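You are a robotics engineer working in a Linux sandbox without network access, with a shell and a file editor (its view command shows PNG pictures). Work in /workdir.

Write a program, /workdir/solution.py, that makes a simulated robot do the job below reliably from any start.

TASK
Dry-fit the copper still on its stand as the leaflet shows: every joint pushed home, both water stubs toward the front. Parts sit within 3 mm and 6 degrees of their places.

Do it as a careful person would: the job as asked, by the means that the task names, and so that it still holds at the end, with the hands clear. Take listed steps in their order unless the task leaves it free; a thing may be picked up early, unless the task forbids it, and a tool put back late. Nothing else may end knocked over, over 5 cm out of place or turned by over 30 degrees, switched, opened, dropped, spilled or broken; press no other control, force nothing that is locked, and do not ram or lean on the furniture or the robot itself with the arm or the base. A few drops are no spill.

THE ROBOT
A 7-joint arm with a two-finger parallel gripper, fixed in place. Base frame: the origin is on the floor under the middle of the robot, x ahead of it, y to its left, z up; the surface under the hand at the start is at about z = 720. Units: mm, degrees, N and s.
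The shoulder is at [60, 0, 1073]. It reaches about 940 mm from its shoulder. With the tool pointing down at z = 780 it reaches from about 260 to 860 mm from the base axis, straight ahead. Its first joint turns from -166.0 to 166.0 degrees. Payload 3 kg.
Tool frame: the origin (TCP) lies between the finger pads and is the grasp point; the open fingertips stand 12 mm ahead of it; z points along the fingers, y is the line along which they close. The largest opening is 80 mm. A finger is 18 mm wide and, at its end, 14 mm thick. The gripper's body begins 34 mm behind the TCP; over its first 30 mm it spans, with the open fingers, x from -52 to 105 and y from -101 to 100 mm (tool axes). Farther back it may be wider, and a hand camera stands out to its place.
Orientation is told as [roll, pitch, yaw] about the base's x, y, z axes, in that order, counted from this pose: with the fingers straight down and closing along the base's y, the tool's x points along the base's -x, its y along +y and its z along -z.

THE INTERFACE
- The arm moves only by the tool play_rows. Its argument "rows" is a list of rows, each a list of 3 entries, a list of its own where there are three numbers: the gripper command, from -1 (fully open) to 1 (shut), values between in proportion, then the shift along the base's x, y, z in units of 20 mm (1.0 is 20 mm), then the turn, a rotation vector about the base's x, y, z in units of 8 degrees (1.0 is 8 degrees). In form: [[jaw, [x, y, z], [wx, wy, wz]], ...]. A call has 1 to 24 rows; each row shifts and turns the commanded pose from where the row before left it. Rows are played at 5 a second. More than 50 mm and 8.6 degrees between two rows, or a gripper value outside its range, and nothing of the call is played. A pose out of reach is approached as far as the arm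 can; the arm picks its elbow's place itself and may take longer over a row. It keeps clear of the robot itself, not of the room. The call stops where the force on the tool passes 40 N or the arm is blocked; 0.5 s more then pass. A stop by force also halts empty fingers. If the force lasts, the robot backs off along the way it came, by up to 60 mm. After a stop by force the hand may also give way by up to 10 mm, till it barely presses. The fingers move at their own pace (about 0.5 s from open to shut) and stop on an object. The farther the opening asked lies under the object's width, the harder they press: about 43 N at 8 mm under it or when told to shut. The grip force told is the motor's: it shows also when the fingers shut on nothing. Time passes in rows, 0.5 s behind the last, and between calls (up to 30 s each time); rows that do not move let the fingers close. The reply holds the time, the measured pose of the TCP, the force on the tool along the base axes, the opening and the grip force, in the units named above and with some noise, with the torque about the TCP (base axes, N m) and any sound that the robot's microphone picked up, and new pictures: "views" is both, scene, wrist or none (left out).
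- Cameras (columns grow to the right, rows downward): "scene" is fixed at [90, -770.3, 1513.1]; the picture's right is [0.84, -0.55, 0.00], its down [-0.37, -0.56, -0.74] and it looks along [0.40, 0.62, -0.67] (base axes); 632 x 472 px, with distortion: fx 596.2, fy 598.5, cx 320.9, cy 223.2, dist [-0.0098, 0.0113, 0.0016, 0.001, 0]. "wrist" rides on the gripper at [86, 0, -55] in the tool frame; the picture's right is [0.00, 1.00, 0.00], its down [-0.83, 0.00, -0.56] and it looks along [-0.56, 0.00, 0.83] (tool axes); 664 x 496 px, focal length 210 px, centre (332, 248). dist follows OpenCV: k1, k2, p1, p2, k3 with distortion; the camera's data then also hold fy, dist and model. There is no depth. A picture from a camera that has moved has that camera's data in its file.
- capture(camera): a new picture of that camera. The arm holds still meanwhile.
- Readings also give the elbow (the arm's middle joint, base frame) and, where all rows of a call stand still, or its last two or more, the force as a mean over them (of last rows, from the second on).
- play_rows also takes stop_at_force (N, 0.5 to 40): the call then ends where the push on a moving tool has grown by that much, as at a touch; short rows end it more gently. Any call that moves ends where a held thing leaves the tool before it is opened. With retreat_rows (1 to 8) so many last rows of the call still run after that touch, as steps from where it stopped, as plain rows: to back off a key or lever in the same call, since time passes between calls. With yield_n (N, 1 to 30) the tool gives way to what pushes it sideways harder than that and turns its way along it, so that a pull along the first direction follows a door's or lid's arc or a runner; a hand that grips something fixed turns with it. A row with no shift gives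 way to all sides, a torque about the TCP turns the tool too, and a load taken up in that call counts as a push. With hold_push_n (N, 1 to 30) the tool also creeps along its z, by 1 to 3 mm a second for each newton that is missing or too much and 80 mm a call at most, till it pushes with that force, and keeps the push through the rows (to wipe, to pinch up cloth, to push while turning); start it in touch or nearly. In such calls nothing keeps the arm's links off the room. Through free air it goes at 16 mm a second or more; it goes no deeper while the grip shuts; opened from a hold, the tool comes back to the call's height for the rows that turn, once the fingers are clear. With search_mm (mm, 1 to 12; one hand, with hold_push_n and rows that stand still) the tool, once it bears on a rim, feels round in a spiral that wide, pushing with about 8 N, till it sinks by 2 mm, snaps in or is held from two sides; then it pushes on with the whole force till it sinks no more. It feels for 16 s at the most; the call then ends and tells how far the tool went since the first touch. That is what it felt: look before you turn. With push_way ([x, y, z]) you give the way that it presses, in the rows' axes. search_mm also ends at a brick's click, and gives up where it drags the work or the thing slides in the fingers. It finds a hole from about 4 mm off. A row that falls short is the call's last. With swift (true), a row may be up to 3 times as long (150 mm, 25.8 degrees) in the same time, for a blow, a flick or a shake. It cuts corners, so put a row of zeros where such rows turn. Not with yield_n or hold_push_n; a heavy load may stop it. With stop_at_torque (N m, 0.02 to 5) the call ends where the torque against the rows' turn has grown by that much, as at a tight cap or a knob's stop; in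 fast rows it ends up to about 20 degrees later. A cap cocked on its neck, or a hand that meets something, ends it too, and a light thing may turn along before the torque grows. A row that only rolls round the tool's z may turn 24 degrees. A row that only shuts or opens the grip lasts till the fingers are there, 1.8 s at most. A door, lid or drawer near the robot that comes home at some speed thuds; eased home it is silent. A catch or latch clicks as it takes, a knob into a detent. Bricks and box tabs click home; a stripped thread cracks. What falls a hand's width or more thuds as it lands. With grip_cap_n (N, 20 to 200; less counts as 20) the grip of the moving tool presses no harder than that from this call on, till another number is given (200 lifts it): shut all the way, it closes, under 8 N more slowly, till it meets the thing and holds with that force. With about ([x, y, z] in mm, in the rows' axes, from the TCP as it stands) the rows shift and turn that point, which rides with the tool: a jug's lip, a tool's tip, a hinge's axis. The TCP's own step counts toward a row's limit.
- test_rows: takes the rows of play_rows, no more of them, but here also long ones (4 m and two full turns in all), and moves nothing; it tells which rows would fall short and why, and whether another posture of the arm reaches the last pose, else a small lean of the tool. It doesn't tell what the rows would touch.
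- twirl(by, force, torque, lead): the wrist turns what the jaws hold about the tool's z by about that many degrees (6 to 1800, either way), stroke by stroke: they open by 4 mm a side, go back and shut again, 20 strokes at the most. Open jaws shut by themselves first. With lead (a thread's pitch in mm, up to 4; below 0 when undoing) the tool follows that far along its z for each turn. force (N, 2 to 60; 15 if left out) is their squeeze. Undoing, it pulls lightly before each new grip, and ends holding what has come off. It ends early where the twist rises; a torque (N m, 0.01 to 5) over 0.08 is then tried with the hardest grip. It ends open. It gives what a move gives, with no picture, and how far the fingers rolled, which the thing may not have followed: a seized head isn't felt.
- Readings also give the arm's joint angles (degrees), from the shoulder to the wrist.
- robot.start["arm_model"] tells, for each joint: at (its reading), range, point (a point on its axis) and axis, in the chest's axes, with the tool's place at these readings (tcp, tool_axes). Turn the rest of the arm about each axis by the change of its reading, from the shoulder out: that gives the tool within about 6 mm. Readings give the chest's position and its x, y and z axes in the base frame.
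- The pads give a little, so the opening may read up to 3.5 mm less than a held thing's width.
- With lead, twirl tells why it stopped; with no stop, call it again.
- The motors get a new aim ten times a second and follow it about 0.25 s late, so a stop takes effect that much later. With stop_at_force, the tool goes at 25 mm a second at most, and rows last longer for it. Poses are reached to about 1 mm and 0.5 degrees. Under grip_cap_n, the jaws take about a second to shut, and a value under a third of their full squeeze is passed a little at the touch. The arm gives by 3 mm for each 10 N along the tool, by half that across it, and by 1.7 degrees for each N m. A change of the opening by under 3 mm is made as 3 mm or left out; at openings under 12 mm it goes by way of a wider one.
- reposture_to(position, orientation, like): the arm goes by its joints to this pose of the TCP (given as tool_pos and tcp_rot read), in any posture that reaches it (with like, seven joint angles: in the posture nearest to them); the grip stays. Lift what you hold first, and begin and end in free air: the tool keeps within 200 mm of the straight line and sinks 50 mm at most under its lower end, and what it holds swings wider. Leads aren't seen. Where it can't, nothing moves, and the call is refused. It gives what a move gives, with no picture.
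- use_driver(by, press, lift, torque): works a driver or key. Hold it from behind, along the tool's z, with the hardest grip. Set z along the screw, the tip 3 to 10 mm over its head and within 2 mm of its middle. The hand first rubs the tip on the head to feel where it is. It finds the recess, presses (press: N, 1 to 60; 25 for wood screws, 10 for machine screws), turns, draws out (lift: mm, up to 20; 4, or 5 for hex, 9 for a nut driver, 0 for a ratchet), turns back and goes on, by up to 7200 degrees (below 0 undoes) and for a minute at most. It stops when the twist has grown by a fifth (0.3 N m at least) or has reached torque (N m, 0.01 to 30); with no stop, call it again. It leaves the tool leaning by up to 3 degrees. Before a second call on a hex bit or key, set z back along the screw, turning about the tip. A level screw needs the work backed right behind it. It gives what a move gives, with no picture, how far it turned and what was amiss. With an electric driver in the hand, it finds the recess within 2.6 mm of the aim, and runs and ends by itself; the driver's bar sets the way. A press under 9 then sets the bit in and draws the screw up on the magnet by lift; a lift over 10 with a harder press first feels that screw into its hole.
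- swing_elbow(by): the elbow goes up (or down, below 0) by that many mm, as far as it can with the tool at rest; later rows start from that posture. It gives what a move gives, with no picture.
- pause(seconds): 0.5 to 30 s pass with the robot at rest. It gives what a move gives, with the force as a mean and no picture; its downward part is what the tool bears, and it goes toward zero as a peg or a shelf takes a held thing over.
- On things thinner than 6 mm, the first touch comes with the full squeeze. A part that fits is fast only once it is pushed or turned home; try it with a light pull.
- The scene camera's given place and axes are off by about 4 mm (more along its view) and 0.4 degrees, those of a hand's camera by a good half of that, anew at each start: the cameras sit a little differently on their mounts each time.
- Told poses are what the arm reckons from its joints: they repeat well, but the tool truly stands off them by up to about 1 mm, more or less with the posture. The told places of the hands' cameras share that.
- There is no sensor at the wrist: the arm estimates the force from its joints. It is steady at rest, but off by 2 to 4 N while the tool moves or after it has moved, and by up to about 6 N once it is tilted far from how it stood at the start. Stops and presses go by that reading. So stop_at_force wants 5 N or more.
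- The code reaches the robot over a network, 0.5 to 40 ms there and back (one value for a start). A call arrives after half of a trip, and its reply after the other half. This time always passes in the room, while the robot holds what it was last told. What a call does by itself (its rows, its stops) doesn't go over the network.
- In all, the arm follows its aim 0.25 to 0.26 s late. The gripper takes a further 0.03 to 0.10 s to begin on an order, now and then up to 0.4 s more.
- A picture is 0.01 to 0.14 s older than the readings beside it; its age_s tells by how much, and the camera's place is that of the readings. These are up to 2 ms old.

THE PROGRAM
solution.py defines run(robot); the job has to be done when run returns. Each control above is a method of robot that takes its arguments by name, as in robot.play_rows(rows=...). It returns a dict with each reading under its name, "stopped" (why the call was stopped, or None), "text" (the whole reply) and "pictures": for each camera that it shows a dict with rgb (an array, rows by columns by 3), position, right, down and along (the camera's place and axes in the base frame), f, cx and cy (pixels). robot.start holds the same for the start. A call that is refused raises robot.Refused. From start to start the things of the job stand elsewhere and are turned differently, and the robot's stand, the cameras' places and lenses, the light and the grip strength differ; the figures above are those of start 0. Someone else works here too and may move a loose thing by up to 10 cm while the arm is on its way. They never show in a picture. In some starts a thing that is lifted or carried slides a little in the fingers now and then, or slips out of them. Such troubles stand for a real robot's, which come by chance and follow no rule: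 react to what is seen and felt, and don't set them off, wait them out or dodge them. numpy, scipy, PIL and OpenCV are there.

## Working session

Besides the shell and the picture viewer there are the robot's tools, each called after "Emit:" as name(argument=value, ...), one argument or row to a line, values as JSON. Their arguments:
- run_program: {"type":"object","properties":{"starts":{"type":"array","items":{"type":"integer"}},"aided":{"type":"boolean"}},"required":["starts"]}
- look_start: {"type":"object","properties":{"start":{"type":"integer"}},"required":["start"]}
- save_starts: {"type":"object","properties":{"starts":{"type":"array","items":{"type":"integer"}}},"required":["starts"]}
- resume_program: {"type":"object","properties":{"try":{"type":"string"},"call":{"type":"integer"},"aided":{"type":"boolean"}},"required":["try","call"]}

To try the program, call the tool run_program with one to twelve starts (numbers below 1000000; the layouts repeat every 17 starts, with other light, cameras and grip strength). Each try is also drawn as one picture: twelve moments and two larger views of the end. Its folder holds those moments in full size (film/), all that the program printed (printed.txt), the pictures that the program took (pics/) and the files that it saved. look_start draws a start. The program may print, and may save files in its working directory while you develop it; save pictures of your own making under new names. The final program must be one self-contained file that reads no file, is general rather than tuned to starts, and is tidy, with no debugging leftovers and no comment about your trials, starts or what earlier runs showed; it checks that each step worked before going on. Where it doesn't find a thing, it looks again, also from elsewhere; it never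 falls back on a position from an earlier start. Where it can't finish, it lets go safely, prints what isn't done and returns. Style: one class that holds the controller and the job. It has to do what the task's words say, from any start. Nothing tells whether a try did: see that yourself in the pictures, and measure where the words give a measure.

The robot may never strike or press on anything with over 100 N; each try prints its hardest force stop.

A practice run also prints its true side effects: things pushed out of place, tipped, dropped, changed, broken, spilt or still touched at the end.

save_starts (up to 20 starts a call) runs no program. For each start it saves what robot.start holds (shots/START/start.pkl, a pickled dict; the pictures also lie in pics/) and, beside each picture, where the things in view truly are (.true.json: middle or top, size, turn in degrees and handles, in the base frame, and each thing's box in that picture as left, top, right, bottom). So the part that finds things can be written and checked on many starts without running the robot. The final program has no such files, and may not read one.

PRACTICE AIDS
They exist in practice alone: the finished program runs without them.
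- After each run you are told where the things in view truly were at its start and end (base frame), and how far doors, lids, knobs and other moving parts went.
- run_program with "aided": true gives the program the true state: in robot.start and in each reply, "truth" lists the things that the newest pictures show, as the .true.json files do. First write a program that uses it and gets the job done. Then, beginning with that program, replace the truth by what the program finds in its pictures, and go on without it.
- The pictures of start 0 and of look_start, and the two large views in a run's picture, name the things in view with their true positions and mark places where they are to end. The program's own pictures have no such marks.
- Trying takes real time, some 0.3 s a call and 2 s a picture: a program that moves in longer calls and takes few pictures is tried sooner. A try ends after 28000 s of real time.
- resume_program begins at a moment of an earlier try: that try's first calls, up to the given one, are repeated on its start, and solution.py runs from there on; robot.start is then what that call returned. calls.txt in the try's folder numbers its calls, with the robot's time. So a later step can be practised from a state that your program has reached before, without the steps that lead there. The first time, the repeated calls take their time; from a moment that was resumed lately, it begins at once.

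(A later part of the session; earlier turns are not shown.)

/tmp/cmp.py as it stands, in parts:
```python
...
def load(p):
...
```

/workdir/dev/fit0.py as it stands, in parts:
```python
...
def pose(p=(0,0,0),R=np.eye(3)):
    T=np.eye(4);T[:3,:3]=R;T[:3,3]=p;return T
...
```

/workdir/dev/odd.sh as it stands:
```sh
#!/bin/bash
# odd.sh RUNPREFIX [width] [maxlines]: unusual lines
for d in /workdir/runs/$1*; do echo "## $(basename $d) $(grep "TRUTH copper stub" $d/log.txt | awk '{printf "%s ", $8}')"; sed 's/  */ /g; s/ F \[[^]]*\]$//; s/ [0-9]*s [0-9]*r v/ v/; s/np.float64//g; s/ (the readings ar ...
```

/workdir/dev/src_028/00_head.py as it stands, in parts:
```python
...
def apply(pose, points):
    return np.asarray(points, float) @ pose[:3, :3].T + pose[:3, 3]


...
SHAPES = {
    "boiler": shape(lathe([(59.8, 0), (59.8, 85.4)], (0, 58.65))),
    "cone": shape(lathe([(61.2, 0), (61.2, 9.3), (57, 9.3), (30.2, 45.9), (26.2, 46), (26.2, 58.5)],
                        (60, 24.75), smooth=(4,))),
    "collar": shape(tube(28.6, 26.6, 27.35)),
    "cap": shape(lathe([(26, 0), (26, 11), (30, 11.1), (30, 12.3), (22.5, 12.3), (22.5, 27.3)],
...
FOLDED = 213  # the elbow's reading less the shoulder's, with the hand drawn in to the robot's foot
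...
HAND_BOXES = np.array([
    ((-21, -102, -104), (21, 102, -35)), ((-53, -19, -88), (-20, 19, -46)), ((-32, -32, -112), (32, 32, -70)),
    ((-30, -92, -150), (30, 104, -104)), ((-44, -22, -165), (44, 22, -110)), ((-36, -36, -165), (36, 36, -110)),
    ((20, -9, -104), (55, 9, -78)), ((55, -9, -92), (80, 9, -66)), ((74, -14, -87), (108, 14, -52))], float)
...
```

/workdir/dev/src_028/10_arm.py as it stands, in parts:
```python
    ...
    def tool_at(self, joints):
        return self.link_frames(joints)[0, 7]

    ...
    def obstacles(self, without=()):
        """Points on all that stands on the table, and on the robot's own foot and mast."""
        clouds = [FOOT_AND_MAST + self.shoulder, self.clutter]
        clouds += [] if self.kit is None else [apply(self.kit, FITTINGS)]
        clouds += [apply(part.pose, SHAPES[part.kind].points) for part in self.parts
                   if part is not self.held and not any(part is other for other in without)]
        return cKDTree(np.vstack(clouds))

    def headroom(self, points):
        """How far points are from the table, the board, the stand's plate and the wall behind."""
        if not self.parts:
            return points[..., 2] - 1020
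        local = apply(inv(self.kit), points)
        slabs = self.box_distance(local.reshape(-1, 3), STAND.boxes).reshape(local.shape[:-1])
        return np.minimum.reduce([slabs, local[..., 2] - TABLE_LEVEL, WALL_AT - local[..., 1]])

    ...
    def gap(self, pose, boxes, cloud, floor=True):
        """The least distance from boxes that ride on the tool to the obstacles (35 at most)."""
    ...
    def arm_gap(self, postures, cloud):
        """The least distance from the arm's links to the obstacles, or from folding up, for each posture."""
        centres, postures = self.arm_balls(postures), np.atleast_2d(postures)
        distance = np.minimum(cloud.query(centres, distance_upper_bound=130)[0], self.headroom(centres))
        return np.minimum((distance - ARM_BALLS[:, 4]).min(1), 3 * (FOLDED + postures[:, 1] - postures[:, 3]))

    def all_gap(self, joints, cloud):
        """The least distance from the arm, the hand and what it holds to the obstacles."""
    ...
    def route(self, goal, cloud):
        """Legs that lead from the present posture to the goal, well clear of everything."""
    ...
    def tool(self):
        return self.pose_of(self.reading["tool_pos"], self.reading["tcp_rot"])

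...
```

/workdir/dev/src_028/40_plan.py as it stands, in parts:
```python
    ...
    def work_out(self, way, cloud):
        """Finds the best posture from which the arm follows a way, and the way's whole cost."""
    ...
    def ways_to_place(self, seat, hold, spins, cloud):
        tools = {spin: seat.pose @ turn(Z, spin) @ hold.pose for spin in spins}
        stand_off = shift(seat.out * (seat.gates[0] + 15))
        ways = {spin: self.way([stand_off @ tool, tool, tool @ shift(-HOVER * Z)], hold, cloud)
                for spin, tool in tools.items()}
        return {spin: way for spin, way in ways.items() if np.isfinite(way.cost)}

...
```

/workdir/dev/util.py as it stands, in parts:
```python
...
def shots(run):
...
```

Emit:
run_program(
  starts=[167,171,176,177,178,179,180,181,182,183,184,185],
)

```text
start 167: the program ran to its end; ended at 1253 s after 1092 calls; force stops 0; side effects: none; picture: runs/028_start167/film.png
truly, at the start (base frame, mm): riveted copper boiler middle [293.0, 726.0, 774.0], turned 142.0 degrees; vapour cone middle [141.0, 613.0, 760.0], turned -173.0 degrees; still collar middle [421.0, 590.0, 745.0], turned -45.0 degrees; still cap middle [354.0, 523.0, 745.0], turned -45.0 degrees; column tube middle [717.0, 462.0, 742.0], turned 142.0 degrees; column reducer middle [310.0, 587.0, 766.0], turned 157.0 degrees; copper stub middle [766.0, 100.0, 755.0], turned -31.0 degrees; long condenser pipe middle [788.0, 237.0, 869.0], turned -45.0 degrees; jacket tee middle [673.0, 232.0, 761.0], turned -45.0 degrees; water jacket middle [841.0, 184.0, 792.0], turned -45.0 degrees; jacket tee middle [771.0, 309.0, 761.0], turned 94.0 degrees; copper stub middle [626.0, 152.0, 748.0], turned -45.0 degrees; copper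 stub middle [675.0, 103.0, 748.0], turned -45.0 degrees; swan neck middle [487.0, 165.0, 744.0], turned 155.0 degrees
truly, at the end (base frame, mm): riveted copper boiler middle [488.0, 432.0, 784.0], turned -45.0 degrees; vapour cone middle [488.0, 432.0, 848.0], turned -54.0 degrees; still collar middle [488.0, 432.0, 878.0], turned 179.0 degrees; still cap middle [487.0, 432.0, 893.0], turned 13.0 degrees; column tube middle [487.0, 432.0, 932.0], turned 134.0 degrees; column reducer middle [487.0, 432.0, 978.0], turned -9.0 degrees; copper stub middle [488.0, 432.0, 1023.0], turned 14.0 degrees; long condenser pipe middle [594.0, 325.0, 909.0], turned 105.0 degrees; jacket tee middle [589.0, 321.0, 841.0], turned -135.0 degrees; water jacket middle [594.0, 325.0, 911.0], turned -29.0 degrees; jacket tee middle [589.0, 320.0, 981.0], turned -133.0 degrees; copper stub middle [567.0, 298.0, 838.0], turned -42.0 degrees; copper stub middle [568.0, 297.0, 980.0], turned 137.0 degrees; swan neck middle [541.0, 379.0, 1050.0], turned 135.0 degrees
The still is dry-fitted.
fitted 14 t 1253.3 real 2155 pics 148

start 171: the program ran to its end; ended at 1745 s after 1665 calls; force stops 0; side effects: none; picture: runs/028_start171/film.png
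truly, at the start (base frame, mm): riveted copper boiler middle [209.0, 760.0, 774.0], turned 1.0 degrees; vapour cone middle [83.0, 623.0, 761.0], turned -80.0 degrees; still collar middle [315.0, 626.0, 745.0], turned -45.0 degrees; still cap middle [247.0, 559.0, 745.0], turned -45.0 degrees; column tube middle [428.0, 183.0, 772.0], turned -81.0 degrees; column reducer middle [184.0, 495.0, 766.0], turned -45.0 degrees; copper stub middle [679.0, 163.0, 755.0], turned -45.0 degrees; long condenser pipe middle [682.0, 272.0, 869.0], turned -45.0 degrees; jacket tee middle [567.0, 267.0, 761.0], turned -45.0 degrees; water jacket middle [735.0, 219.0, 792.0], turned -45.0 degrees; jacket tee middle [621.0, 81.0, 761.0], turned -112.0 degrees; copper stub middle [520.0, 187.0, 748.0], turned -45.0 degrees; copper stub middle [569.0, 138.0, 748.0], turned -45.0 degrees; swan neck middle [255.0, 366.0, 749.0], turned 132.0 degrees; still kit board middle [396.0, 403.0, 751.0], turned -45.0 degrees; still stand middle [421.0, 428.0, 772.0], turned -45.0 degrees
truly, at the end (base frame, mm): riveted copper boiler middle [382.0, 466.0, 784.0], turned -45.0 degrees; vapour cone middle [382.0, 466.0, 848.0], turned 131.0 degrees; still collar middle [382.0, 466.0, 878.0], turned 106.0 degrees; still cap middle [382.0, 467.0, 893.0], turned 91.0 degrees; column tube middle [382.0, 467.0, 932.0], turned 97.0 degrees; column reducer middle [382.0, 467.0, 978.0], turned 136.0 degrees; long condenser pipe middle [487.0, 360.0, 909.0], turned -150.0 degrees; jacket tee middle [483.0, 356.0, 841.0], turned -135.0 degrees; water jacket middle [487.0, 360.0, 911.0], turned 1.0 degrees; jacket tee middle [482.0, 355.0, 981.0], turned -137.0 degrees; copper stub middle [461.0, 334.0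, 838.0], turned -42.0 degrees; copper stub middle [459.0, 334.0, 979.0], turned -37.0 degrees; swan neck middle [434.0, 413.0, 1050.0], turned 134.0 degrees
The still is dry-fitted.
fitted 14 t 1745.2 real 3109 pics 206

start 176: the program ran to its end; ended at 1135 s after 707 calls; force stops 0; side effects: none; picture: runs/028_start176/film.png
truly, at the start (base frame, mm): riveted copper boiler middle [574.0, 359.0, 774.0], turned -101.0 degrees; vapour cone middle [343.0, 437.0, 756.0], turned 111.0 degrees; still collar middle [565.0, 220.0, 745.0], turned -90.0 degrees; still cap middle [470.0, 220.0, 745.0], turned -90.0 degrees; column tube middle [685.0, -135.0, 741.0], turned -94.0 degrees; column reducer middle [357.0, 280.0, 766.0], turned -36.0 degrees; copper stub middle [459.0, -353.0, 755.0], turned 47.0 degrees; long condenser pipe middle [575.0, -290.0, 869.0], turned -90.0 degrees; jacket tee middle [490.0, -212.0, 761.0], turned -90.0 degrees; water jacket middle [575.0, -365.0, 792.0], turned -90.0 degrees; jacket tee middle [660.0, -359.0, 739.0], turned -96.0 degrees; copper stub middle [400.0, -235.0, 748.0], turned -90.0 degrees; copper stub middle [400.0, -305.0, 748.0], turned -90.0 degrees; swan neck middle [333.0, 123.0, 749.0], turned 92.0 degrees; still stand middle [500.0, 5.0, 772.0], turned -90.0 degrees; still kit board middle [465.0, 5.0, 751.0], turned -90.0 degrees
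truly, at the end (base frame, mm): riveted copper boiler middle [500.0, 60.0, 784.0], turned -90.0 degrees; vapour cone middle [500.0, 60.0, 848.0], turned -53.0 degrees; still collar middle [500.0, 60.0, 878.0], turned 0.0 degrees; still cap middle [501.0, 60.0, 893.0], turned -45.0 degrees; column tube middle [500.0, 60.0, 932.0], turned 17.0 degrees; column reducer middle [501.0, 60.0, 978.0], turned 10.0 degrees; copper stub middle [501.0, 60.0, 1023.0], turned 122.0 degrees; long condenser pipe middle [500.0, -90.0, 909.0], turned -135.0 degrees; jacket tee middle [493.0, -90.0, 841.0], turned 180.0 degrees; water jacket middle [500.0, -90.0, 911.0], turned -61.0 degrees; jacket tee middle [493.0, -90.0, 981.0], turned 179.0 degrees; copper stub middle [462.0, -90.0, 838.0], turned -90.0 degrees; copper stub middle [461.0, -90.0, 979.0], turned -80.0 degrees; swan neck middle [501.0, -15.0, 1050.0], turned 90.0 degrees
The still is dry-fitted.
fitted 14 t 1135.2 real 1882 pics 145

start 177: the program ran to its end; ended at 1091 s after 789 calls; force stops 0; side effects: none; picture: runs/028_start177/film.png
truly, at the start (base frame, mm): riveted copper boiler middle [238.0, 792.0, 772.0], turned 79.0 degrees; vapour cone middle [109.0, 654.0, 760.0], turned -32.0 degrees; still collar middle [385.0, 626.0, 745.0], turned -45.0 degrees; still cap middle [318.0, 559.0, 745.0], turned -45.0 degrees; column tube middle [638.0, 522.0, 740.0], turned -45.0 degrees; column reducer middle [255.0, 495.0, 766.0], turned -45.0 degrees; copper stub middle [717.0, 163.0, 755.0], turned -79.0 degrees; long condenser pipe middle [753.0, 272.0, 869.0], turned -45.0 degrees; jacket tee middle [638.0, 267.0, 761.0], turned -45.0 degrees; water jacket middle [806.0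, 219.0, 792.0], turned -45.0 degrees; jacket tee middle [761.0, 202.0, 761.0], turned 45.0 degrees; copper stub middle [590.0, 187.0, 748.0], turned -45.0 degrees; copper stub middle [640.0, 138.0, 748.0], turned -45.0 degrees; swan neck middle [431.0, 233.0, 749.0], turned 135.0 degrees
truly, at the end (base frame, mm): riveted copper boiler middle [453.0, 467.0, 784.0], turned -45.0 degrees; vapour cone middle [453.0, 467.0, 848.0], turned 102.0 degrees; still collar middle [453.0, 467.0, 878.0], turned 45.0 degrees; still cap middle [453.0, 467.0, 893.0], turned 119.0 degrees; column tube middle [453.0, 467.0, 932.0], turned -65.0 degrees; column reducer middle [453.0, 467.0, 978.0], turned 135.0 degrees; copper stub middle [453.0, 467.0, 1023.0], turned -167.0 degrees; long condenser pipe middle [558.0, 360.0, 909.0], turned 165.0 degrees; jacket tee middle [554.0, 356.0, 841.0], turned -135.0 degrees; water jacket middle [558.0, 361.0, 911.0], turned -60.0 degrees; jacket tee middle [553.0, 356.0, 981.0], turned -135.0 degrees; copper stub middle [532.0, 334.0, 838.0], turned -42.0 degrees; copper stub middle [531.0, 334.0, 979.0], turned -36.0 degrees; swan neck middle [506.0, 414.0, 1050.0], turned -45.0 degrees
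The still is dry-fitted.
fitted 14 t 1090.7 real 1941 pics 128

start 178: the program ran to its end; ended at 1076 s after 688 calls; force stops 0; side effects: none; picture: runs/028_start178/film.png
truly, at the start (base frame, mm): riveted copper boiler middle [555.0, 372.0, 774.0], turned -73.0 degrees; vapour cone middle [341.0, 428.0, 757.0], turned -54.0 degrees; still collar middle [565.0, 220.0, 745.0], turned -90.0 degrees; still cap middle [470.0, 220.0, 745.0], turned -90.0 degrees; column tube middle [336.0, -197.0, 772.0], turned 66.0 degrees; column reducer middle [380.0, 220.0, 766.0], turned -90.0 degrees; copper stub middle [480.0, -352.0, 755.0], turned -178.0 degrees; long condenser pipe middle [575.0, -290.0, 869.0], turned -90.0 degrees; jacket tee middle [490.0, -212.0, 761.0], turned -90.0 degrees; water jacket middle [575.0, -365.0, 792.0], turned -90.0 degrees; jacket tee middle [646.0, -248.0, 749.0], turned -63.0 degrees; copper stub middle [400.0, -235.0, 748.0], turned -90.0 degrees; copper stub middle [400.0, -305.0, 748.0], turned -90.0 degrees; swan neck middle [325.0, 86.0, 744.0], turned -113.0 degrees; still stand middle [500.0, 5.0, 772.0], turned -90.0 degrees; still kit board middle [465.0, 5.0, 751.0], turned -90.0 degrees
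truly, at the end (base frame, mm): riveted copper boiler middle [500.0, 59.0, 784.0], turned -91.0 degrees; vapour cone middle [500.0, 59.0, 848.0], turned -9.0 degrees; still collar middle [500.0, 60.0, 878.0], turned -1.0 degrees; still cap middle [501.0, 60.0, 893.0], turned 89.0 degrees; column tube middle [501.0, 60.0, 932.0], turned 110.0 degrees; column reducer middle [501.0, 60.0, 978.0], turned -122.0 degrees; copper stub middle [501.0, 60.0, 1023.0], turned 30.0 degrees; long condenser pipe middle [500.0, -90.0, 909.0], turned -120.0 degrees; jacket tee middle [493.0, -90.0, 841.0], turned -180.0 degrees; water jacket middle [500.0, -90.0, 911.0], turned -60.0 degrees; jacket tee middle [493.0, -90.0, 981.0], turned 180.0 degrees; copper stub middle [462.0, -90.0, 839.0], turned -88.0 degrees; copper stub middle [461.0, -90.0, 979.0], turned -79.0 degrees; swan neck middle [501.0, -16.0, 1050.0], turned -90.0 degrees
The still is dry-fitted.
fitted 14 t 1076.3 real 1734 pics 137

start 179: the program ran to its end; ended at 1039 s after 794 calls; force stops 0; side effects: none; picture: runs/028_start179/film.png
truly, at the start (base frame, mm): riveted copper boiler middle [131.0, 820.0, 774.0], turned -56.0 degrees; vapour cone middle [-44.0, 663.0, 758.0], turned -22.0 degrees; still collar middle [244.0, 696.0, 745.0], turned -45.0 degrees; still cap middle [177.0, 629.0, 745.0], turned -45.0 degrees; column tube middle [403.0, 305.0, 772.0], turned -43.0 degrees; column reducer middle [113.0, 566.0, 766.0], turned -45.0 degrees; copper stub middle [614.0, 221.0, 755.0], turned -60.0 degrees; long condenser pipe middle [612.0, 343.0, 869.0], turned -45.0 degrees; jacket tee middle [496.0, 338.0, 761.0], turned -45.0 degrees; water jacket middle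 [665.0, 290.0, 792.0], turned -45.0 degrees; jacket tee middle [716.0, 227.0, 749.0], turned 47.0 degrees; copper stub middle [449.0, 258.0, 748.0], turned -45.0 degrees; copper stub middle [499.0, 209.0, 748.0], turned -45.0 degrees; swan neck middle [168.0, 441.0, 749.0], turned 122.0 degrees; still stand middle [350.0, 499.0, 772.0], turned -45.0 degrees; still kit board middle [325.0, 474.0, 751.0], turned -45.0 degrees
truly, at the end (base frame, mm): riveted copper boiler middle [312.0, 537.0, 784.0], turned -44.0 degrees; vapour cone middle [312.0, 538.0, 848.0], turned 55.0 degrees; still collar middle [311.0, 538.0, 878.0], turned 32.0 degrees; still cap middle [311.0, 537.0, 893.0], turned 31.0 degrees; column tube middle [311.0, 537.0, 932.0], turned -102.0 degrees; column reducer middle [311.0, 537.0, 978.0], turned -59.0 degrees; copper stub middle [312.0, 537.0, 1023.0], turned 2.0 degrees; long condenser pipe middle [417.0, 431.0, 909.0], turned -60.0 degrees; jacket tee middle [412.0, 427.0, 841.0], turned -135.0 degrees; water jacket middle [417.0, 431.0, 911.0], turned -34.0 degrees; jacket tee middle [413.0, 426.0, 981.0], turned -133.0 degrees; copper stub middle [390.0, 404.0, 838.0], turned -42.0 degrees; copper stub middle [391.0, 404.0, 980.0], turned -37.0 degrees; swan neck middle [365.0, 484.0, 1050.0], turned 135.0 degrees
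The still is dry-fitted.
fitted 14 t 1038.9 real 1903 pics 128

start 180: the program ran to its end; ended at 1137 s after 993 calls; force stops 0; side effects: none; picture: runs/028_start180/film.png
truly, at the start (base frame, mm): riveted copper boiler middle [181.0, 700.0, 774.0], turned -25.0 degrees; vapour cone middle [19.0, 532.0, 761.0], turned -174.0 degrees; still collar middle [279.0, 590.0, 745.0], turned -45.0 degrees; still cap middle [212.0, 523.0, 745.0], turned -45.0 degrees; column tube middle [547.0, 296.0, 772.0], turned 76.0 degrees; column reducer middle [148.0, 460.0, 766.0], turned -45.0 degrees; copper stub middle [584.0, 117.0, 755.0], turned -44.0 degrees; long condenser pipe middle [647.0, 237.0, 869.0], turned -45.0 degrees; jacket tee middle [532.0, 232.0, 761.0], turned -45.0 degrees; water jacket middle [700.0, 184.0, 792.0], turned -45.0 degrees; jacket tee middle [688.0, 308.0, 749.0], turned -57.0 degrees; copper stub middle [484.0, 152.0, 748.0], turned -45.0 degrees; copper stub middle [534.0, 103.0, 748.0], turned -45.0 degrees; swan neck middle [308.0, 215.0, 749.0], turned -38.0 degrees
truly, at the end (base frame, mm): riveted copper boiler middle [347.0, 431.0, 784.0], turned -43.0 degrees; vapour cone middle [347.0, 431.0, 848.0], turned -21.0 degrees; still collar middle [347.0, 432.0, 878.0], turned 3.0 degrees; still cap middle [347.0, 432.0, 893.0], turned 7.0 degrees; column tube middle [347.0, 432.0, 932.0], turned -72.0 degrees; column reducer middle [347.0, 432.0, 978.0], turned -57.0 degrees; copper stub middle [347.0, 432.0, 1023.0], turned 3.0 degrees; long condenser pipe middle [453.0, 325.0, 909.0], turned -32.0 degrees; jacket tee middle [448.0, 321.0, 841.0], turned -135.0 degrees; water jacket middle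 [452.0, 325.0, 911.0], turned -32.0 degrees; jacket tee middle [448.0, 320.0, 981.0], turned -134.0 degrees; copper stub middle [426.0, 298.0, 839.0], turned -42.0 degrees; copper stub middle [426.0, 298.0, 980.0], turned -37.0 degrees; swan neck middle [400.0, 379.0, 1050.0], turned -45.0 degrees
The still is dry-fitted.
fitted 14 t 1136.7 real 2071 pics 135

start 181: the program ran to its end; ended at 1089 s after 710 calls; force stops 0; side effects: none; picture: runs/028_start181/film.png
truly, at the start (base frame, mm): riveted copper boiler middle [182.0, 661.0, 774.0], turned 85.0 degrees; vapour cone middle [74.0, 516.0, 761.0], turned -25.0 degrees; still collar middle [315.0, 555.0, 745.0], turned -45.0 degrees; still cap middle [247.0, 488.0, 745.0], turned -45.0 degrees; column tube middle [622.0, 255.0, 772.0], turned -45.0 degrees; column reducer middle [184.0, 424.0, 766.0], turned -45.0 degrees; copper stub middle [635.0, 76.0, 755.0], turned 32.0 degrees; long condenser pipe middle [682.0, 202.0, 869.0], turned -45.0 degrees; jacket tee middle [567.0, 197.0, 761.0], turned -45.0 degrees; water jacket middle [735.0, 148.0, 792.0], turned -45.0 degrees; jacket tee middle [490.0, 37.0, 761.0], turned -140.0 degrees; copper stub middle [520.0, 117.0, 748.0], turned -45.0 degrees; copper stub middle [569.0, 67.0, 748.0], turned -45.0 degrees; swan neck middle [272.0, 296.0, 749.0], turned 164.0 degrees
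truly, at the end (base frame, mm): riveted copper boiler middle [382.0, 397.0, 784.0], turned -46.0 degrees; vapour cone middle [382.0, 396.0, 848.0], turned 154.0 degrees; still collar middle [382.0, 396.0, 878.0], turned 14.0 degrees; still cap middle [382.0, 396.0, 893.0], turned 2.0 degrees; column tube middle [382.0, 396.0, 932.0], turned -136.0 degrees; column reducer middle [382.0, 396.0, 978.0], turned 89.0 degrees; copper stub middle [382.0, 396.0, 1023.0], turned -135.0 degrees; long condenser pipe middle [488.0, 290.0, 909.0], turned -165.0 degrees; jacket tee middle [483.0, 285.0, 841.0], turned -135.0 degrees; water jacket middle [488.0, 290.0, 911.0], turned -30.0 degrees; jacket tee middle [483.0, 285.0, 981.0], turned -134.0 degrees; copper stub middle [461.0, 263.0, 838.0], turned -42.0 degrees; copper stub middle [461.0, 262.0, 980.0], turned -36.0 degrees; swan neck middle [435.0, 343.0, 1050.0], turned -45.0 degrees
The still is dry-fitted.
fitted 14 t 1088.7 real 1837 pics 139

start 182: the program ran to its end; ended at 989 s after 640 calls; force stops 0; side effects: none; picture: runs/028_start182/film.png
truly, at the start (base frame, mm): riveted copper boiler middle [572.0, 501.0, 771.0], turned -84.0 degrees; vapour cone middle [350.0, 446.0, 759.0], turned 14.0 degrees; still collar middle [565.0, 270.0, 745.0], turned -90.0 degrees; still cap middle [470.0, 270.0, 745.0], turned -90.0 degrees; column tube middle [594.0, -128.0, 772.0], turned 169.0 degrees; column reducer middle [336.0, 258.0, 766.0], turned 116.0 degrees; copper stub middle [453.0, -293.0, 755.0], turned -173.0 degrees; long condenser pipe middle [575.0, -240.0, 869.0], turned -90.0 degrees; jacket tee middle [490.0, -162.0, 761.0], turned -90.0 degrees; water jacket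 middle [575.0, -315.0, 792.0], turned -90.0 degrees; jacket tee middle [335.0, -171.0, 761.0], turned 63.0 degrees; copper stub middle [400.0, -185.0, 748.0], turned -90.0 degrees; copper stub middle [400.0, -255.0, 748.0], turned -90.0 degrees; swan neck middle [310.0, 28.0, 744.0], turned 98.0 degrees
truly, at the end (base frame, mm): riveted copper boiler middle [500.0, 111.0, 784.0], turned -91.0 degrees; vapour cone middle [501.0, 111.0, 848.0], turned -107.0 degrees; still collar middle [500.0, 110.0, 878.0], turned -62.0 degrees; still cap middle [500.0, 110.0, 893.0], turned 43.0 degrees; column tube middle [500.0, 109.0, 932.0], turned -27.0 degrees; column reducer middle [500.0, 110.0, 978.0], turned 40.0 degrees; copper stub middle [500.0, 110.0, 1023.0], turned 155.0 degrees; long condenser pipe middle [500.0, -40.0, 909.0], turned 73.0 degrees; jacket tee middle [493.0, -40.0, 841.0], turned 180.0 degrees; water jacket middle [500.0, -40.0, 911.0], turned -107.0 degrees; jacket tee middle [493.0, -40.0, 981.0], turned 180.0 degrees; copper stub middle [462.0, -40.0, 838.0], turned 98.0 degrees; copper stub middle [462.0, -40.0, 980.0], turned -82.0 degrees; swan neck middle [500.0, 35.0, 1050.0], turned 90.0 degrees
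The still is dry-fitted.
fitted 14 t 989.0 real 1652 pics 129

start 183: the program ran to its end; ended at 1171 s after 720 calls; force stops 0; side effects: none; picture: runs/028_start183/film.png
truly, at the start (base frame, mm): riveted copper boiler middle [202.0, 839.0, 774.0], turned 41.0 degrees; vapour cone middle [20.0, 662.0, 757.0], turned 147.0 degrees; still collar middle [315.0, 697.0, 745.0], turned -45.0 degrees; still cap middle [247.0, 629.0, 745.0], turned -45.0 degrees; column tube middle [671.0, 501.0, 740.0], turned 137.0 degrees; column reducer middle [153.0, 595.0, 766.0], turned -128.0 degrees; copper stub middle [652.0, 201.0, 755.0], turned -68.0 degrees; long condenser pipe middle [682.0, 343.0, 869.0], turned -45.0 degrees; jacket tee middle [567.0, 338.0, 761.0], turned -45.0 degrees; water jacket middle [735.0, 290.0, 792.0], turned -45.0 degrees; jacket tee middle [489.0, 192.0, 761.0], turned -141.0 degrees; copper stub middle [520.0, 258.0, 748.0], turned -45.0 degrees; copper stub middle [569.0, 209.0, 748.0], turned -45.0 degrees; swan neck middle [298.0, 440.0, 749.0], turned -67.0 degrees; still kit board middle [396.0, 474.0, 751.0], turned -45.0 degrees; still stand middle [421.0, 499.0, 772.0], turned -45.0 degrees
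truly, at the end (base frame, mm): riveted copper boiler middle [382.0, 538.0, 784.0], turned -45.0 degrees; vapour cone middle [382.0, 538.0, 848.0], turned -139.0 degrees; still collar middle [382.0, 538.0, 878.0], turned -136.0 degrees; still cap middle [382.0, 537.0, 893.0], turned 75.0 degrees; column tube middle [382.0, 538.0, 932.0], turned -80.0 degrees; column reducer middle [382.0, 538.0, 978.0], turned -159.0 degrees; copper stub middle [382.0, 538.0, 1023.0], turned -54.0 degrees; long condenser pipe middle [488.0, 431.0, 909.0], turned 147.0 degrees; jacket tee middle [483.0, 427.0, 841.0], turned -135.0 degrees; water jacket middle [488.0, 431.0, 911.0], turned 15.0 degrees; jacket tee middle [483.0, 427.0, 981.0], turned -135.0 degrees; copper stub middle [461.0, 404.0, 838.0], turned 144.0 degrees; copper stub middle [461.0, 405.0, 979.0], turned -35.0 degrees; swan neck middle [435.0, 485.0, 1050.0], turned -45.0 degrees
The still is dry-fitted.
fitted 14 t 1171.3 real 1946 pics 137

start 184: the program ran to its end; ended at 1409 s after 999 calls; force stops 0; side effects: none; picture: runs/028_start184/film.png
truly, at the start (base frame, mm): riveted copper boiler middle [293.0, 726.0, 774.0], turned 142.0 degrees; vapour cone middle [141.0, 613.0, 760.0], turned -173.0 degrees; still collar middle [421.0, 590.0, 745.0], turned -45.0 degrees; still cap middle [354.0, 523.0, 745.0], turned -45.0 degrees; column tube middle [717.0, 462.0, 742.0], turned 142.0 degrees; column reducer middle [310.0, 587.0, 766.0], turned 157.0 degrees; copper stub middle [766.0, 100.0, 755.0], turned -31.0 degrees; long condenser pipe middle [788.0, 237.0, 869.0], turned -45.0 degrees; jacket tee middle [673.0, 232.0, 761.0], turned -45.0 degrees; water jacket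 middle [841.0, 184.0, 792.0], turned -45.0 degrees; jacket tee middle [771.0, 309.0, 761.0], turned 94.0 degrees; copper stub middle [626.0, 152.0, 748.0], turned -45.0 degrees; copper stub middle [675.0, 103.0, 748.0], turned -45.0 degrees; swan neck middle [487.0, 165.0, 744.0], turned 155.0 degrees; still kit board middle [502.0, 368.0, 751.0], turned -45.0 degrees; still stand middle [527.0, 392.0, 772.0], turned -45.0 degrees
truly, at the end (base frame, mm): riveted copper boiler middle [488.0, 432.0, 784.0], turned -44.0 degrees; vapour cone middle [488.0, 432.0, 848.0], turned -54.0 degrees; still collar middle [488.0, 433.0, 878.0], turned 31.0 degrees; still cap middle [488.0, 432.0, 893.0], turned 135.0 degrees; column tube middle [488.0, 432.0, 932.0], turned 164.0 degrees; column reducer middle [488.0, 432.0, 978.0], turned -98.0 degrees; copper stub middle [488.0, 432.0, 1023.0], turned 89.0 degrees; long condenser pipe middle [594.0, 326.0, 909.0], turned 75.0 degrees; jacket tee middle [589.0, 321.0, 841.0], turned -135.0 degrees; water jacket middle [594.0, 325.0, 911.0], turned 2.0 degrees; jacket tee middle [589.0, 320.0, 981.0], turned -134.0 degrees; copper stub middle [567.0, 299.0, 839.0], turned -42.0 degrees; copper stub middle [567.0, 298.0, 981.0], turned 135.0 degrees; swan neck middle [540.0, 379.0, 1050.0], turned 135.0 degrees
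The still is dry-fitted.
fitted 14 t 1409.3 real 2176 pics 132

start 185: the program ran to its end; ended at 1293 s after 1003 calls; force stops 0; side effects: none; picture: runs/028_start185/film.png
truly, at the start (base frame, mm): riveted copper boiler middle [286.0, 658.0, 774.0], turned -18.0 degrees; vapour cone middle [75.0, 555.0, 756.0], turned -100.0 degrees; still collar middle [385.0, 555.0, 745.0], turned -45.0 degrees; still cap middle [318.0, 488.0, 745.0], turned -45.0 degrees; column tube middle [380.0, 279.0, 772.0], turned 141.0 degrees; column reducer middle [184.0, 441.0, 766.0], turned -69.0 degrees; copper stub middle [728.0, 100.0, 755.0], turned -55.0 degrees; long condenser pipe middle [753.0, 202.0, 869.0], turned -45.0 degrees; jacket tee middle [638.0, 197.0, 761.0], turned -45.0 degrees; water jacket middle [806.0, 148.0, 792.0], turned -45.0 degrees; jacket tee middle [864.0, 64.0, 732.0], turned 43.0 degrees; copper stub middle [590.0, 117.0, 748.0], turned -45.0 degrees; copper stub middle [640.0, 67.0, 748.0], turned -45.0 degrees; swan neck middle [471.0, 180.0, 749.0], turned 162.0 degrees; still kit board middle [467.0, 332.0, 751.0], turned -45.0 degrees; still stand middle [491.0, 357.0, 772.0], turned -45.0 degrees
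truly, at the end (base frame, mm): riveted copper boiler middle [453.0, 397.0, 784.0], turned -45.0 degrees; vapour cone middle [453.0, 397.0, 848.0], turned 90.0 degrees; still collar middle [453.0, 397.0, 878.0], turned 89.0 degrees; still cap middle [453.0, 396.0, 893.0], turned 75.0 degrees; column tube middle [453.0, 396.0, 932.0], turned -115.0 degrees; column reducer middle [453.0, 396.0, 978.0], turned -55.0 degrees; copper stub middle [453.0, 396.0, 1023.0], turned 92.0 degrees; long condenser pipe middle [558.0, 290.0, 909.0], turned 135.0 degrees; jacket tee middle [554.0, 285.0, 841.0], turned -135.0 degrees; water jacket middle [558.0, 289.0, 911.0], turned -45.0 degrees; jacket tee middle [554.0, 285.0, 981.0], turned -135.0 degrees; copper stub middle [532.0, 263.0, 838.0], turned -42.0 degrees; copper stub middle [531.0, 263.0, 980.0], turned -37.0 degrees; swan neck middle [506.0, 343.0, 1050.0], turned -45.0 degrees
The still is dry-fitted.
fitted 14 t 1292.8 real 2046 pics 161
```

```bash
cd /workdir; dev/odd.sh 028 150 12; grep -h "TRUTH copper stub" runs/025_start*/log.txt | awk '{print $4,$5,$6,$7,$8}' | grep -v 102[23] | tr '\n' ';'
```

```text
## 028_start167 
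[78 v13] stock: gone ['column', 'tee'] found [('column', 1.54), ('tee', 1.46)]
[186 v29] NOT HOME boiler
[238 v36] NOT HOME boiler
[292 v43] NOT HOME boiler
[822 v113] SLID 0.60 [ 3.23 0. -1.4 ] [-0. -0.01 -0. ]
## 028_start171 
[92 v13] stock: gone ['reducer', 'stub', 'stub', 'tee'] found [('reducer', 1.52), ('stub', 1.53), ('stub', 1.47), ('tee', 1.49)]
[233 v32] NOT HOME boiler
 STOP 490 stopped in row 6: the held thing left the tool
 SOUND 490 ['heard: thud']
[490 v63] SETBACK the column slipped out of the fingers
[547 v72] stock: gone ['column'] found [('column', 1.44)]
 STOP 1043 the held thing left the tool
 SOUND 1043 ['heard: thud']
[1043 v129] SETBACK the held thing left the tool
[1101 v138] stock: gone ['tee'] found [('tee', 1.4)]
[1156 v146] SETBACK the tee has to be gripped anew
 STOP 1194 stopped in row 5: the held thing left the tool
## 028_start176 
[48 v13] stock: gone ['stub', 'tee'] found [('stub', 1.57), ('tee', 1.44)]
[116 v26] NOT HOME boiler
[442 v92] SETBACK the stub slipped out of the fingers
[473 v101] stock: gone ['stub'] found [('stub', 1.68)]
[587 v122] NOT HOME upper tee
## 028_start177 
[129 v23] NOT HOME boiler
## 028_start178 
[97 v23] NOT HOME boiler
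[131 v30] NOT HOME boiler
[607 v124] SETBACK no clear way for the arm
## 028_start179 
[130 v23] NOT HOME boiler
[567 v93] SLID 0.61 [ 3.25 0.02 -1.7 ] [-0. 0.76 0.02]
## 028_start180 
[143 v23] NOT HOME boiler
[193 v30] NOT HOME boiler
[385 v56] SLID 0.66 [-0.33 0.05 2.01] [-0. 0.01 -0. ]
## 028_start181 
[93 v23] NOT HOME boiler
[212 v46] SETBACK the fingers met something on the way to the cap
[245 v55] stock: gone ['cap'] found [('cap', 2.09)]
## 028_start182 
[43 v13] stock: gone ['column'] found [('column', 1.45)]
[104 v26] NOT HOME boiler
## 028_start183 
[50 v13] stock: gone ['pipe', 'jacket', 'stub', 'stub', 'tee'] found [('pipe', 1.54), ('jacket', 1.52), ('stub', 1.54), ('stub', 1.46), ('tee', 1.51)]
[144 v32] NOT HOME boiler
## 028_start184 
[113 v23] NOT HOME boiler
## 028_start185 
[129 v23] NOT HOME boiler
[177 v30] NOT HOME boiler
[223 v37] NOT HOME boiler
[283 v46] SETBACK a part is no longer where it was
[323 v55] stock: gone ['cone'] found [('cone', 1.95)]
[802 v132] SETBACK the tee has to be gripped anew
[827 v135] SETBACK no room for the hand at the tee
[532.0, 334.0, 838.0] -42.0 96;[531.0, 333.0, 979.0] 135.0 85;[462.0, -90.0, 838.0] -87.0 95;[463.0, -90.0, 979.0] -79.0 96;[532.0, 334.0, 839.0] -43.0 95;[532.0, 333.0, 979.0] -35.0 95;[462.0, -90.0, 838.0] -87.0 96;[462.0, -90.0, 980.0] -82.0 95;[390.0, 405.0, 838.0] -42.0 95;[390.0, 404.0, 979.0] -36.0 95;[426.0, 298.0, 838.0] -42.0 96;[426.0, 298.0, 980.0] 135.0 85;[461.0, 263.0, 839.0] -43.0 92;[462.0, 262.0, 979.0] -34.0 96;[462.0, -40.0, 839.0] 99.0 85;[462.0, -39.0, 979.0] -82.0 95;[460.0, 404.0, 838.0] 146.0 84;[461.0, 404.0, 980.0] -36.0 95;[567.0, 298.0, 838.0] -135.0 85;[567.0, 298.0, 980.0] -36.0 95;[532.0, 263.0, 839.0] -42.0 95;[532.0, 263.0, 979.0] -36.0 95;[426.0, 298.0, 838.0] -42.0 95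;[426.0, 298.0, 980.0] -36.0 95;
```

View /workdir/runs/028_start171/film.png

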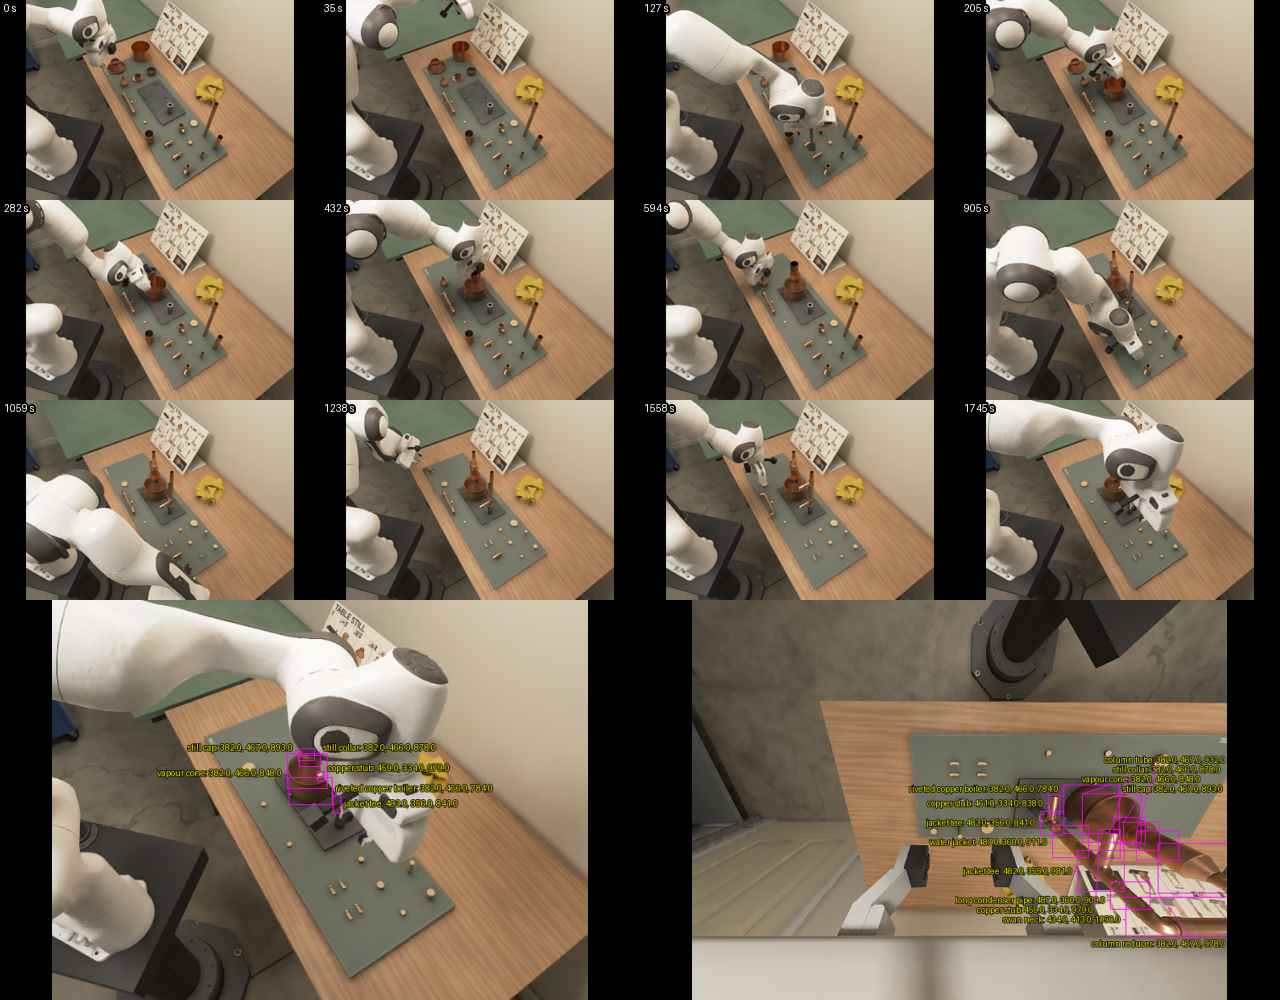

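```bash
cd /workdir; for r in 178:595:640 181:195:250 185:790:880; do IFS=: read s a b <<< "$r"; echo "## $s"; awk -v a=$a -v b=$b '{n=substr($1,2)+0; if ($1=="STOP"||$1=="SOUND") n=$2; if (n>=a && n<=b) print}' runs/028_start$s/log.txt | cut -c1-170 | grep -v "held \|checkpoint" | head -24; done; dev/odd.sh 028_start171 150 40 | tail -14; grep -h "seam" runs/028*/log.txt | awk '{printf "%s ", $6}'
```

```text
## 178
[599 950s 1543r v123] measure swan neck 0.70 [-0.23 -0.94  0.74] [ 0.16 -0.3  -0.01] F [-2. -1.  1.]
[605 957s 1550r v123] gripped 14.80 15.60 [-0.04  0.07 -0.36] [-0.08  0.08  0.08] F [-1.  0.  2.]
[607 959s 1557r v124] SETBACK  no clear way for the arm F [-2.  0. -1.]
[618 978s 1580r v125] plan swan neck 0.64 [ 0.   0.  27.1] [ 0.  0. -1.] 0 F [-2. -1.  0.]
[630 994s 1596r v127] measure swan neck 0.64 [-0.11  0.2   0.  ] [-0.   -0.   -0.14] F [-2.  0.  0.]
[634 1000s 1601r v127] gripped 15.10 15.60 [ 0.25  0.35 -0.06] [-0.07  0.07  0.04] F [-3. -0.  1.]
## 181
[200 280s 456r v44] inspect collar [0.59 0.57 0.53 0.53] [ 0.11 -0.69 -0.01] [ -0.08  -0.3  -75.  ] F [ 1. -1.  0.]
[200 280s 456r v44] plan cap 0.31 [ 0.  0. 26.] [ 0.  0. -1.] 0 F [ 1. -1.  0.]
[207 289s 468r v46] measure cap 0.66 [ 0.22  0.09 -0.85] [-0.  0.  0.] F [ 0.  0. -0.]
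[212 294s 474r v46] SETBACK  the fingers met something on the way to the cap F [-0. -1.  4.]
[245 328s 516r v55] kit again 0.78 [-0.01  0.1  -0.16] [-0.01  0.    0.01] F [ 1. -1.  0.]
[245 328s 519r v55] stock: gone ['cap'] found [('cap', 2.09)] F [ 1. -1.  0.]
[245 328s 519r v55] found cap 2.09 [220.54 543.53 731.8 ] [0. 0. 1.] F [ 1. -1.  0.]
[245 328s 519r v55] missing [] F [ 1. -1.  0.]
[245 328s 520r v55] plan cap 0.54 [ 0.  0. 26.] [ 0.  0. -1.] -15 F [ 1. -1.  0.]
## 185
[802 1024s 1672r v132] measure pipe 0.79 [0.   0.   0.18] [-0.13 -0.02 -0.  ] F [ 5. -0. -1.]
[802 1024s 1672r v132] measure jacket 0.37 [-0.2  -0.12  0.23] [-0.04 -0.01  0.  ] F [ 5. -0. -1.]
[802 1024s 1672r v132] SETBACK  the tee has to be gripped anew F [ 5. -0. -1.]
[816 1046s 1721r v133] plan upper tee 2.67 [-3.63  0.   57.69] [ 0.91  0.   -0.42] 0 F [ 2.  1. -1.]
[827 1063s 1737r v135] measure tee 0.72 [ 0.29  0.46 -3.12] [-7.79  0.03 -0.2 ] F [ 2.  0. -0.]
[827 1063s 1737r v135] SETBACK  no room for the hand at the tee F [ 2.  0. -0.]
[830 1067s 1750r v135] plan upper tee 3.07 [-4.  0. 56.] [ 1.  0. -0.] 0 F [ 2. -1.  0.]
[838 1081s 1764r v137] measure tee 0.66 [-0.5   0.35  0.32] [ 0.62 -0.38  0.22] F [ 0.  1. -2.]
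[842 1086s 1769r v137] gripped 17.60 17.90 [ 0.02 -0.35 -0.23] [-0.23  0.32  0.06] F [ 1.  1. -1.]
[856 1102s 1799r v140] measure pipe 0.81 [0.  0.  0.6] [ 0.04 -0.02  0.  ] F [ 3.  1. -1.]
[856 1102s 1799r v140] measure jacket 0.00 [0. 0. 0.] [0. 0. 0.] F [ 3.  1. -1.]
[859 1107s 1804r v140] enter 94.10 [0. 0. 0.] 89.32 [-0.12  0.13] F [3. 0. 1.]
[865 1116s 1821r v140] enter 19 [-1.56 -1.38  0.  ] 13.43 [0.36 0.04] F [ 3.  0. -1.]
[867 1120s 1829r v140] push 12 0.71 True F [4. 1. 1.]
[876 1127s 1839r v142] measure pipe 0.82 [-0.    0.    0.04] [0.02 0.   0.  ] F [4. 2. 0.]
[876 1127s 1839r v142] measure jacket 0.70 [0.46 1.05 1.28] [ 0.07  0.25 -0.  ] F [4. 2. 0.]
[876 1127s 1840r v142] inspect upper tee [0.66 0.63 0.17 0.19] [-1.89  0.91 -0.99] [1.18 1.57 0.32] F [4. 2. 0.]
[876 1127s 1856r v142] plan upper water stub 2.22 [ 0.  0. 23.] [-1.  0. -0.] 105 F [4. 2. 0.]
[547 v72] stock: gone ['column'] found [('column', 1.44)]
 STOP 1043 the held thing left the tool
 SOUND 1043 ['heard: thud']
[1043 v129] SETBACK the held thing left the tool
[1101 v138] stock: gone ['tee'] found [('tee', 1.4)]
[1156 v146] SETBACK the tee has to be gripped anew
 STOP 1194 stopped in row 5: the held thing left the tool
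[1194 v150] SETBACK the tee slipped out of the fingers
[1252 v159] stock: gone ['tee'] found [('tee', 1.73)]
 STOP 1402 stopped in row 5: the held thing left the tool
[1402 v176] SETBACK the swan neck slipped out of the fingers
[1459 v185] stock: gone ['swan neck'] found [('swan neck', 1.44)]
[1478 v188] staging swan neck 3.26 [75. 7.88 4.61] [-0. -0.98 0.17] 100.00
[1604 v199] SLID 0.51 [-1.71 -0.38 4.75] [ 0.05 0. -0.08]
0.46 0.36 2.60 2.31 2.27 2.37 3.22 2.99 3.41 3.06 0.41 2.70 3.53 3.46 2.66 0.25 1.99 2.10 2.06 2.83 2.68 3.23 2.79 2.44 2.58 2.80 0.43 0.39 2.00 2.13 
```

```bash
cd /workdir; grep -h "no clear way" runs/02[5-8]*/log.txt | wc -l; grep -h -o "SETBACK.* F" runs/02[5-8]*/log.txt | sed -E 's/the (boiler|cone|collar|cap|column|reducer|stub|pipe|jacket|tee|swan neck)/the X/' | cut -c1-70| sort | uniq -c | sort -rn; grep "plan swan" runs/028_start178/log.txt | cut -c1-150; cat > /tmp/r1.py <<'E'
import sys; sys.path.insert(0,'/workdir/dev')
from util import *
b,at,S=shots('028_start178'); at(123)
tr=pickle.load(open('/workdir/runs/028_start178/shots.pkl','rb'))['trace']
r=[t for t in tr if t[0]==607][0][3]; b.reading=dict(b.reading,**r); b.aim=b.tool
print(b.joints, b.held.kind, apply(inv(b.kit),b.tool[:3,3]))
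cloud=b.obstacles(); j=b.joints; pose=b.tool_at(j)
pts=apply(pose@b.held.in_hand,SHAPES['swan neck'].points[::3])
print(b.arm_gap(j,cloud), b.gap(pose,HAND_BOXES,cloud), cloud.query(pts)[0].min(), b.headroom(pts).min(), 3*(FOLDED+j[1]-j[3]))
seat=b.seat(13); hold=Record(pose=inv(b.held.in_hand),width=15,opening=37)
for sp,w in b.ways_to_place(seat,hold,(0,180),cloud).items():
    b.work_out(w,cloud); print(sp,w.cost,w.joints)
    if w.joints is not None:
        print(b.all_gap(w.joints,cloud))
        try: print([l[-1].round() for l in b.route(w.joints,cloud)])
        except Setback as e: print(e)
E
python3 /tmp/r1.py
```

```text
3
     21 SETBACK  the X slipped out of the fingers F
     13 SETBACK the X slipped out of the fingers F
      7 SETBACK  a part is no longer where it was F
      4 SETBACK a part is no longer where it was F
      4 SETBACK  no tee was found F
      3 SETBACK  no clear way for the arm F
      2 SETBACK  the X has to be gripped anew F
      2 SETBACK  the X did not find its joint F
      2 SETBACK  no room for the hand at the X F
      1 SETBACK the held thing left the tool; the commanded pose is now the me
      1 SETBACK no room for the hand at the X F
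      1 SETBACK  the stand was not found F
      1 SETBACK  the held thing left the tool; the commanded pose is now the m
      1 SETBACK  the fingers met something on the way to the X F
      1 SETBACK  the fingers did not shut well on the X F
[587 928s 1524r v121] plan swan neck 1.72 [25.   0.  27.1] [ 0.  0. -1.] 180 F [-6. -0. -0.]
[618 978s 1580r v125] plan swan neck 0.64 [ 0.   0.  27.1] [ 0.  0. -1.] 0 F [-2. -1.  0.]
[   7.5   16.3   -8.6  153.8 -140.8  -10.2 -105.8] swan neck [ -57.62 -185.81   53.77]
[41.98] 26.3137075381147 47.20311533841036 25.429673957737442 226.5
0 0.6773611354927177 [-56.12 -27.88  45.96 135.6   21.46  66.13  67.61]
14.987902702297191
no clear way for the arm
180 0.38751366992670905 [ 10.26 -19.37  -8.45 136.67  -3.04  62.53 -85.98]
14.931405422423602
no clear way for the arm
```

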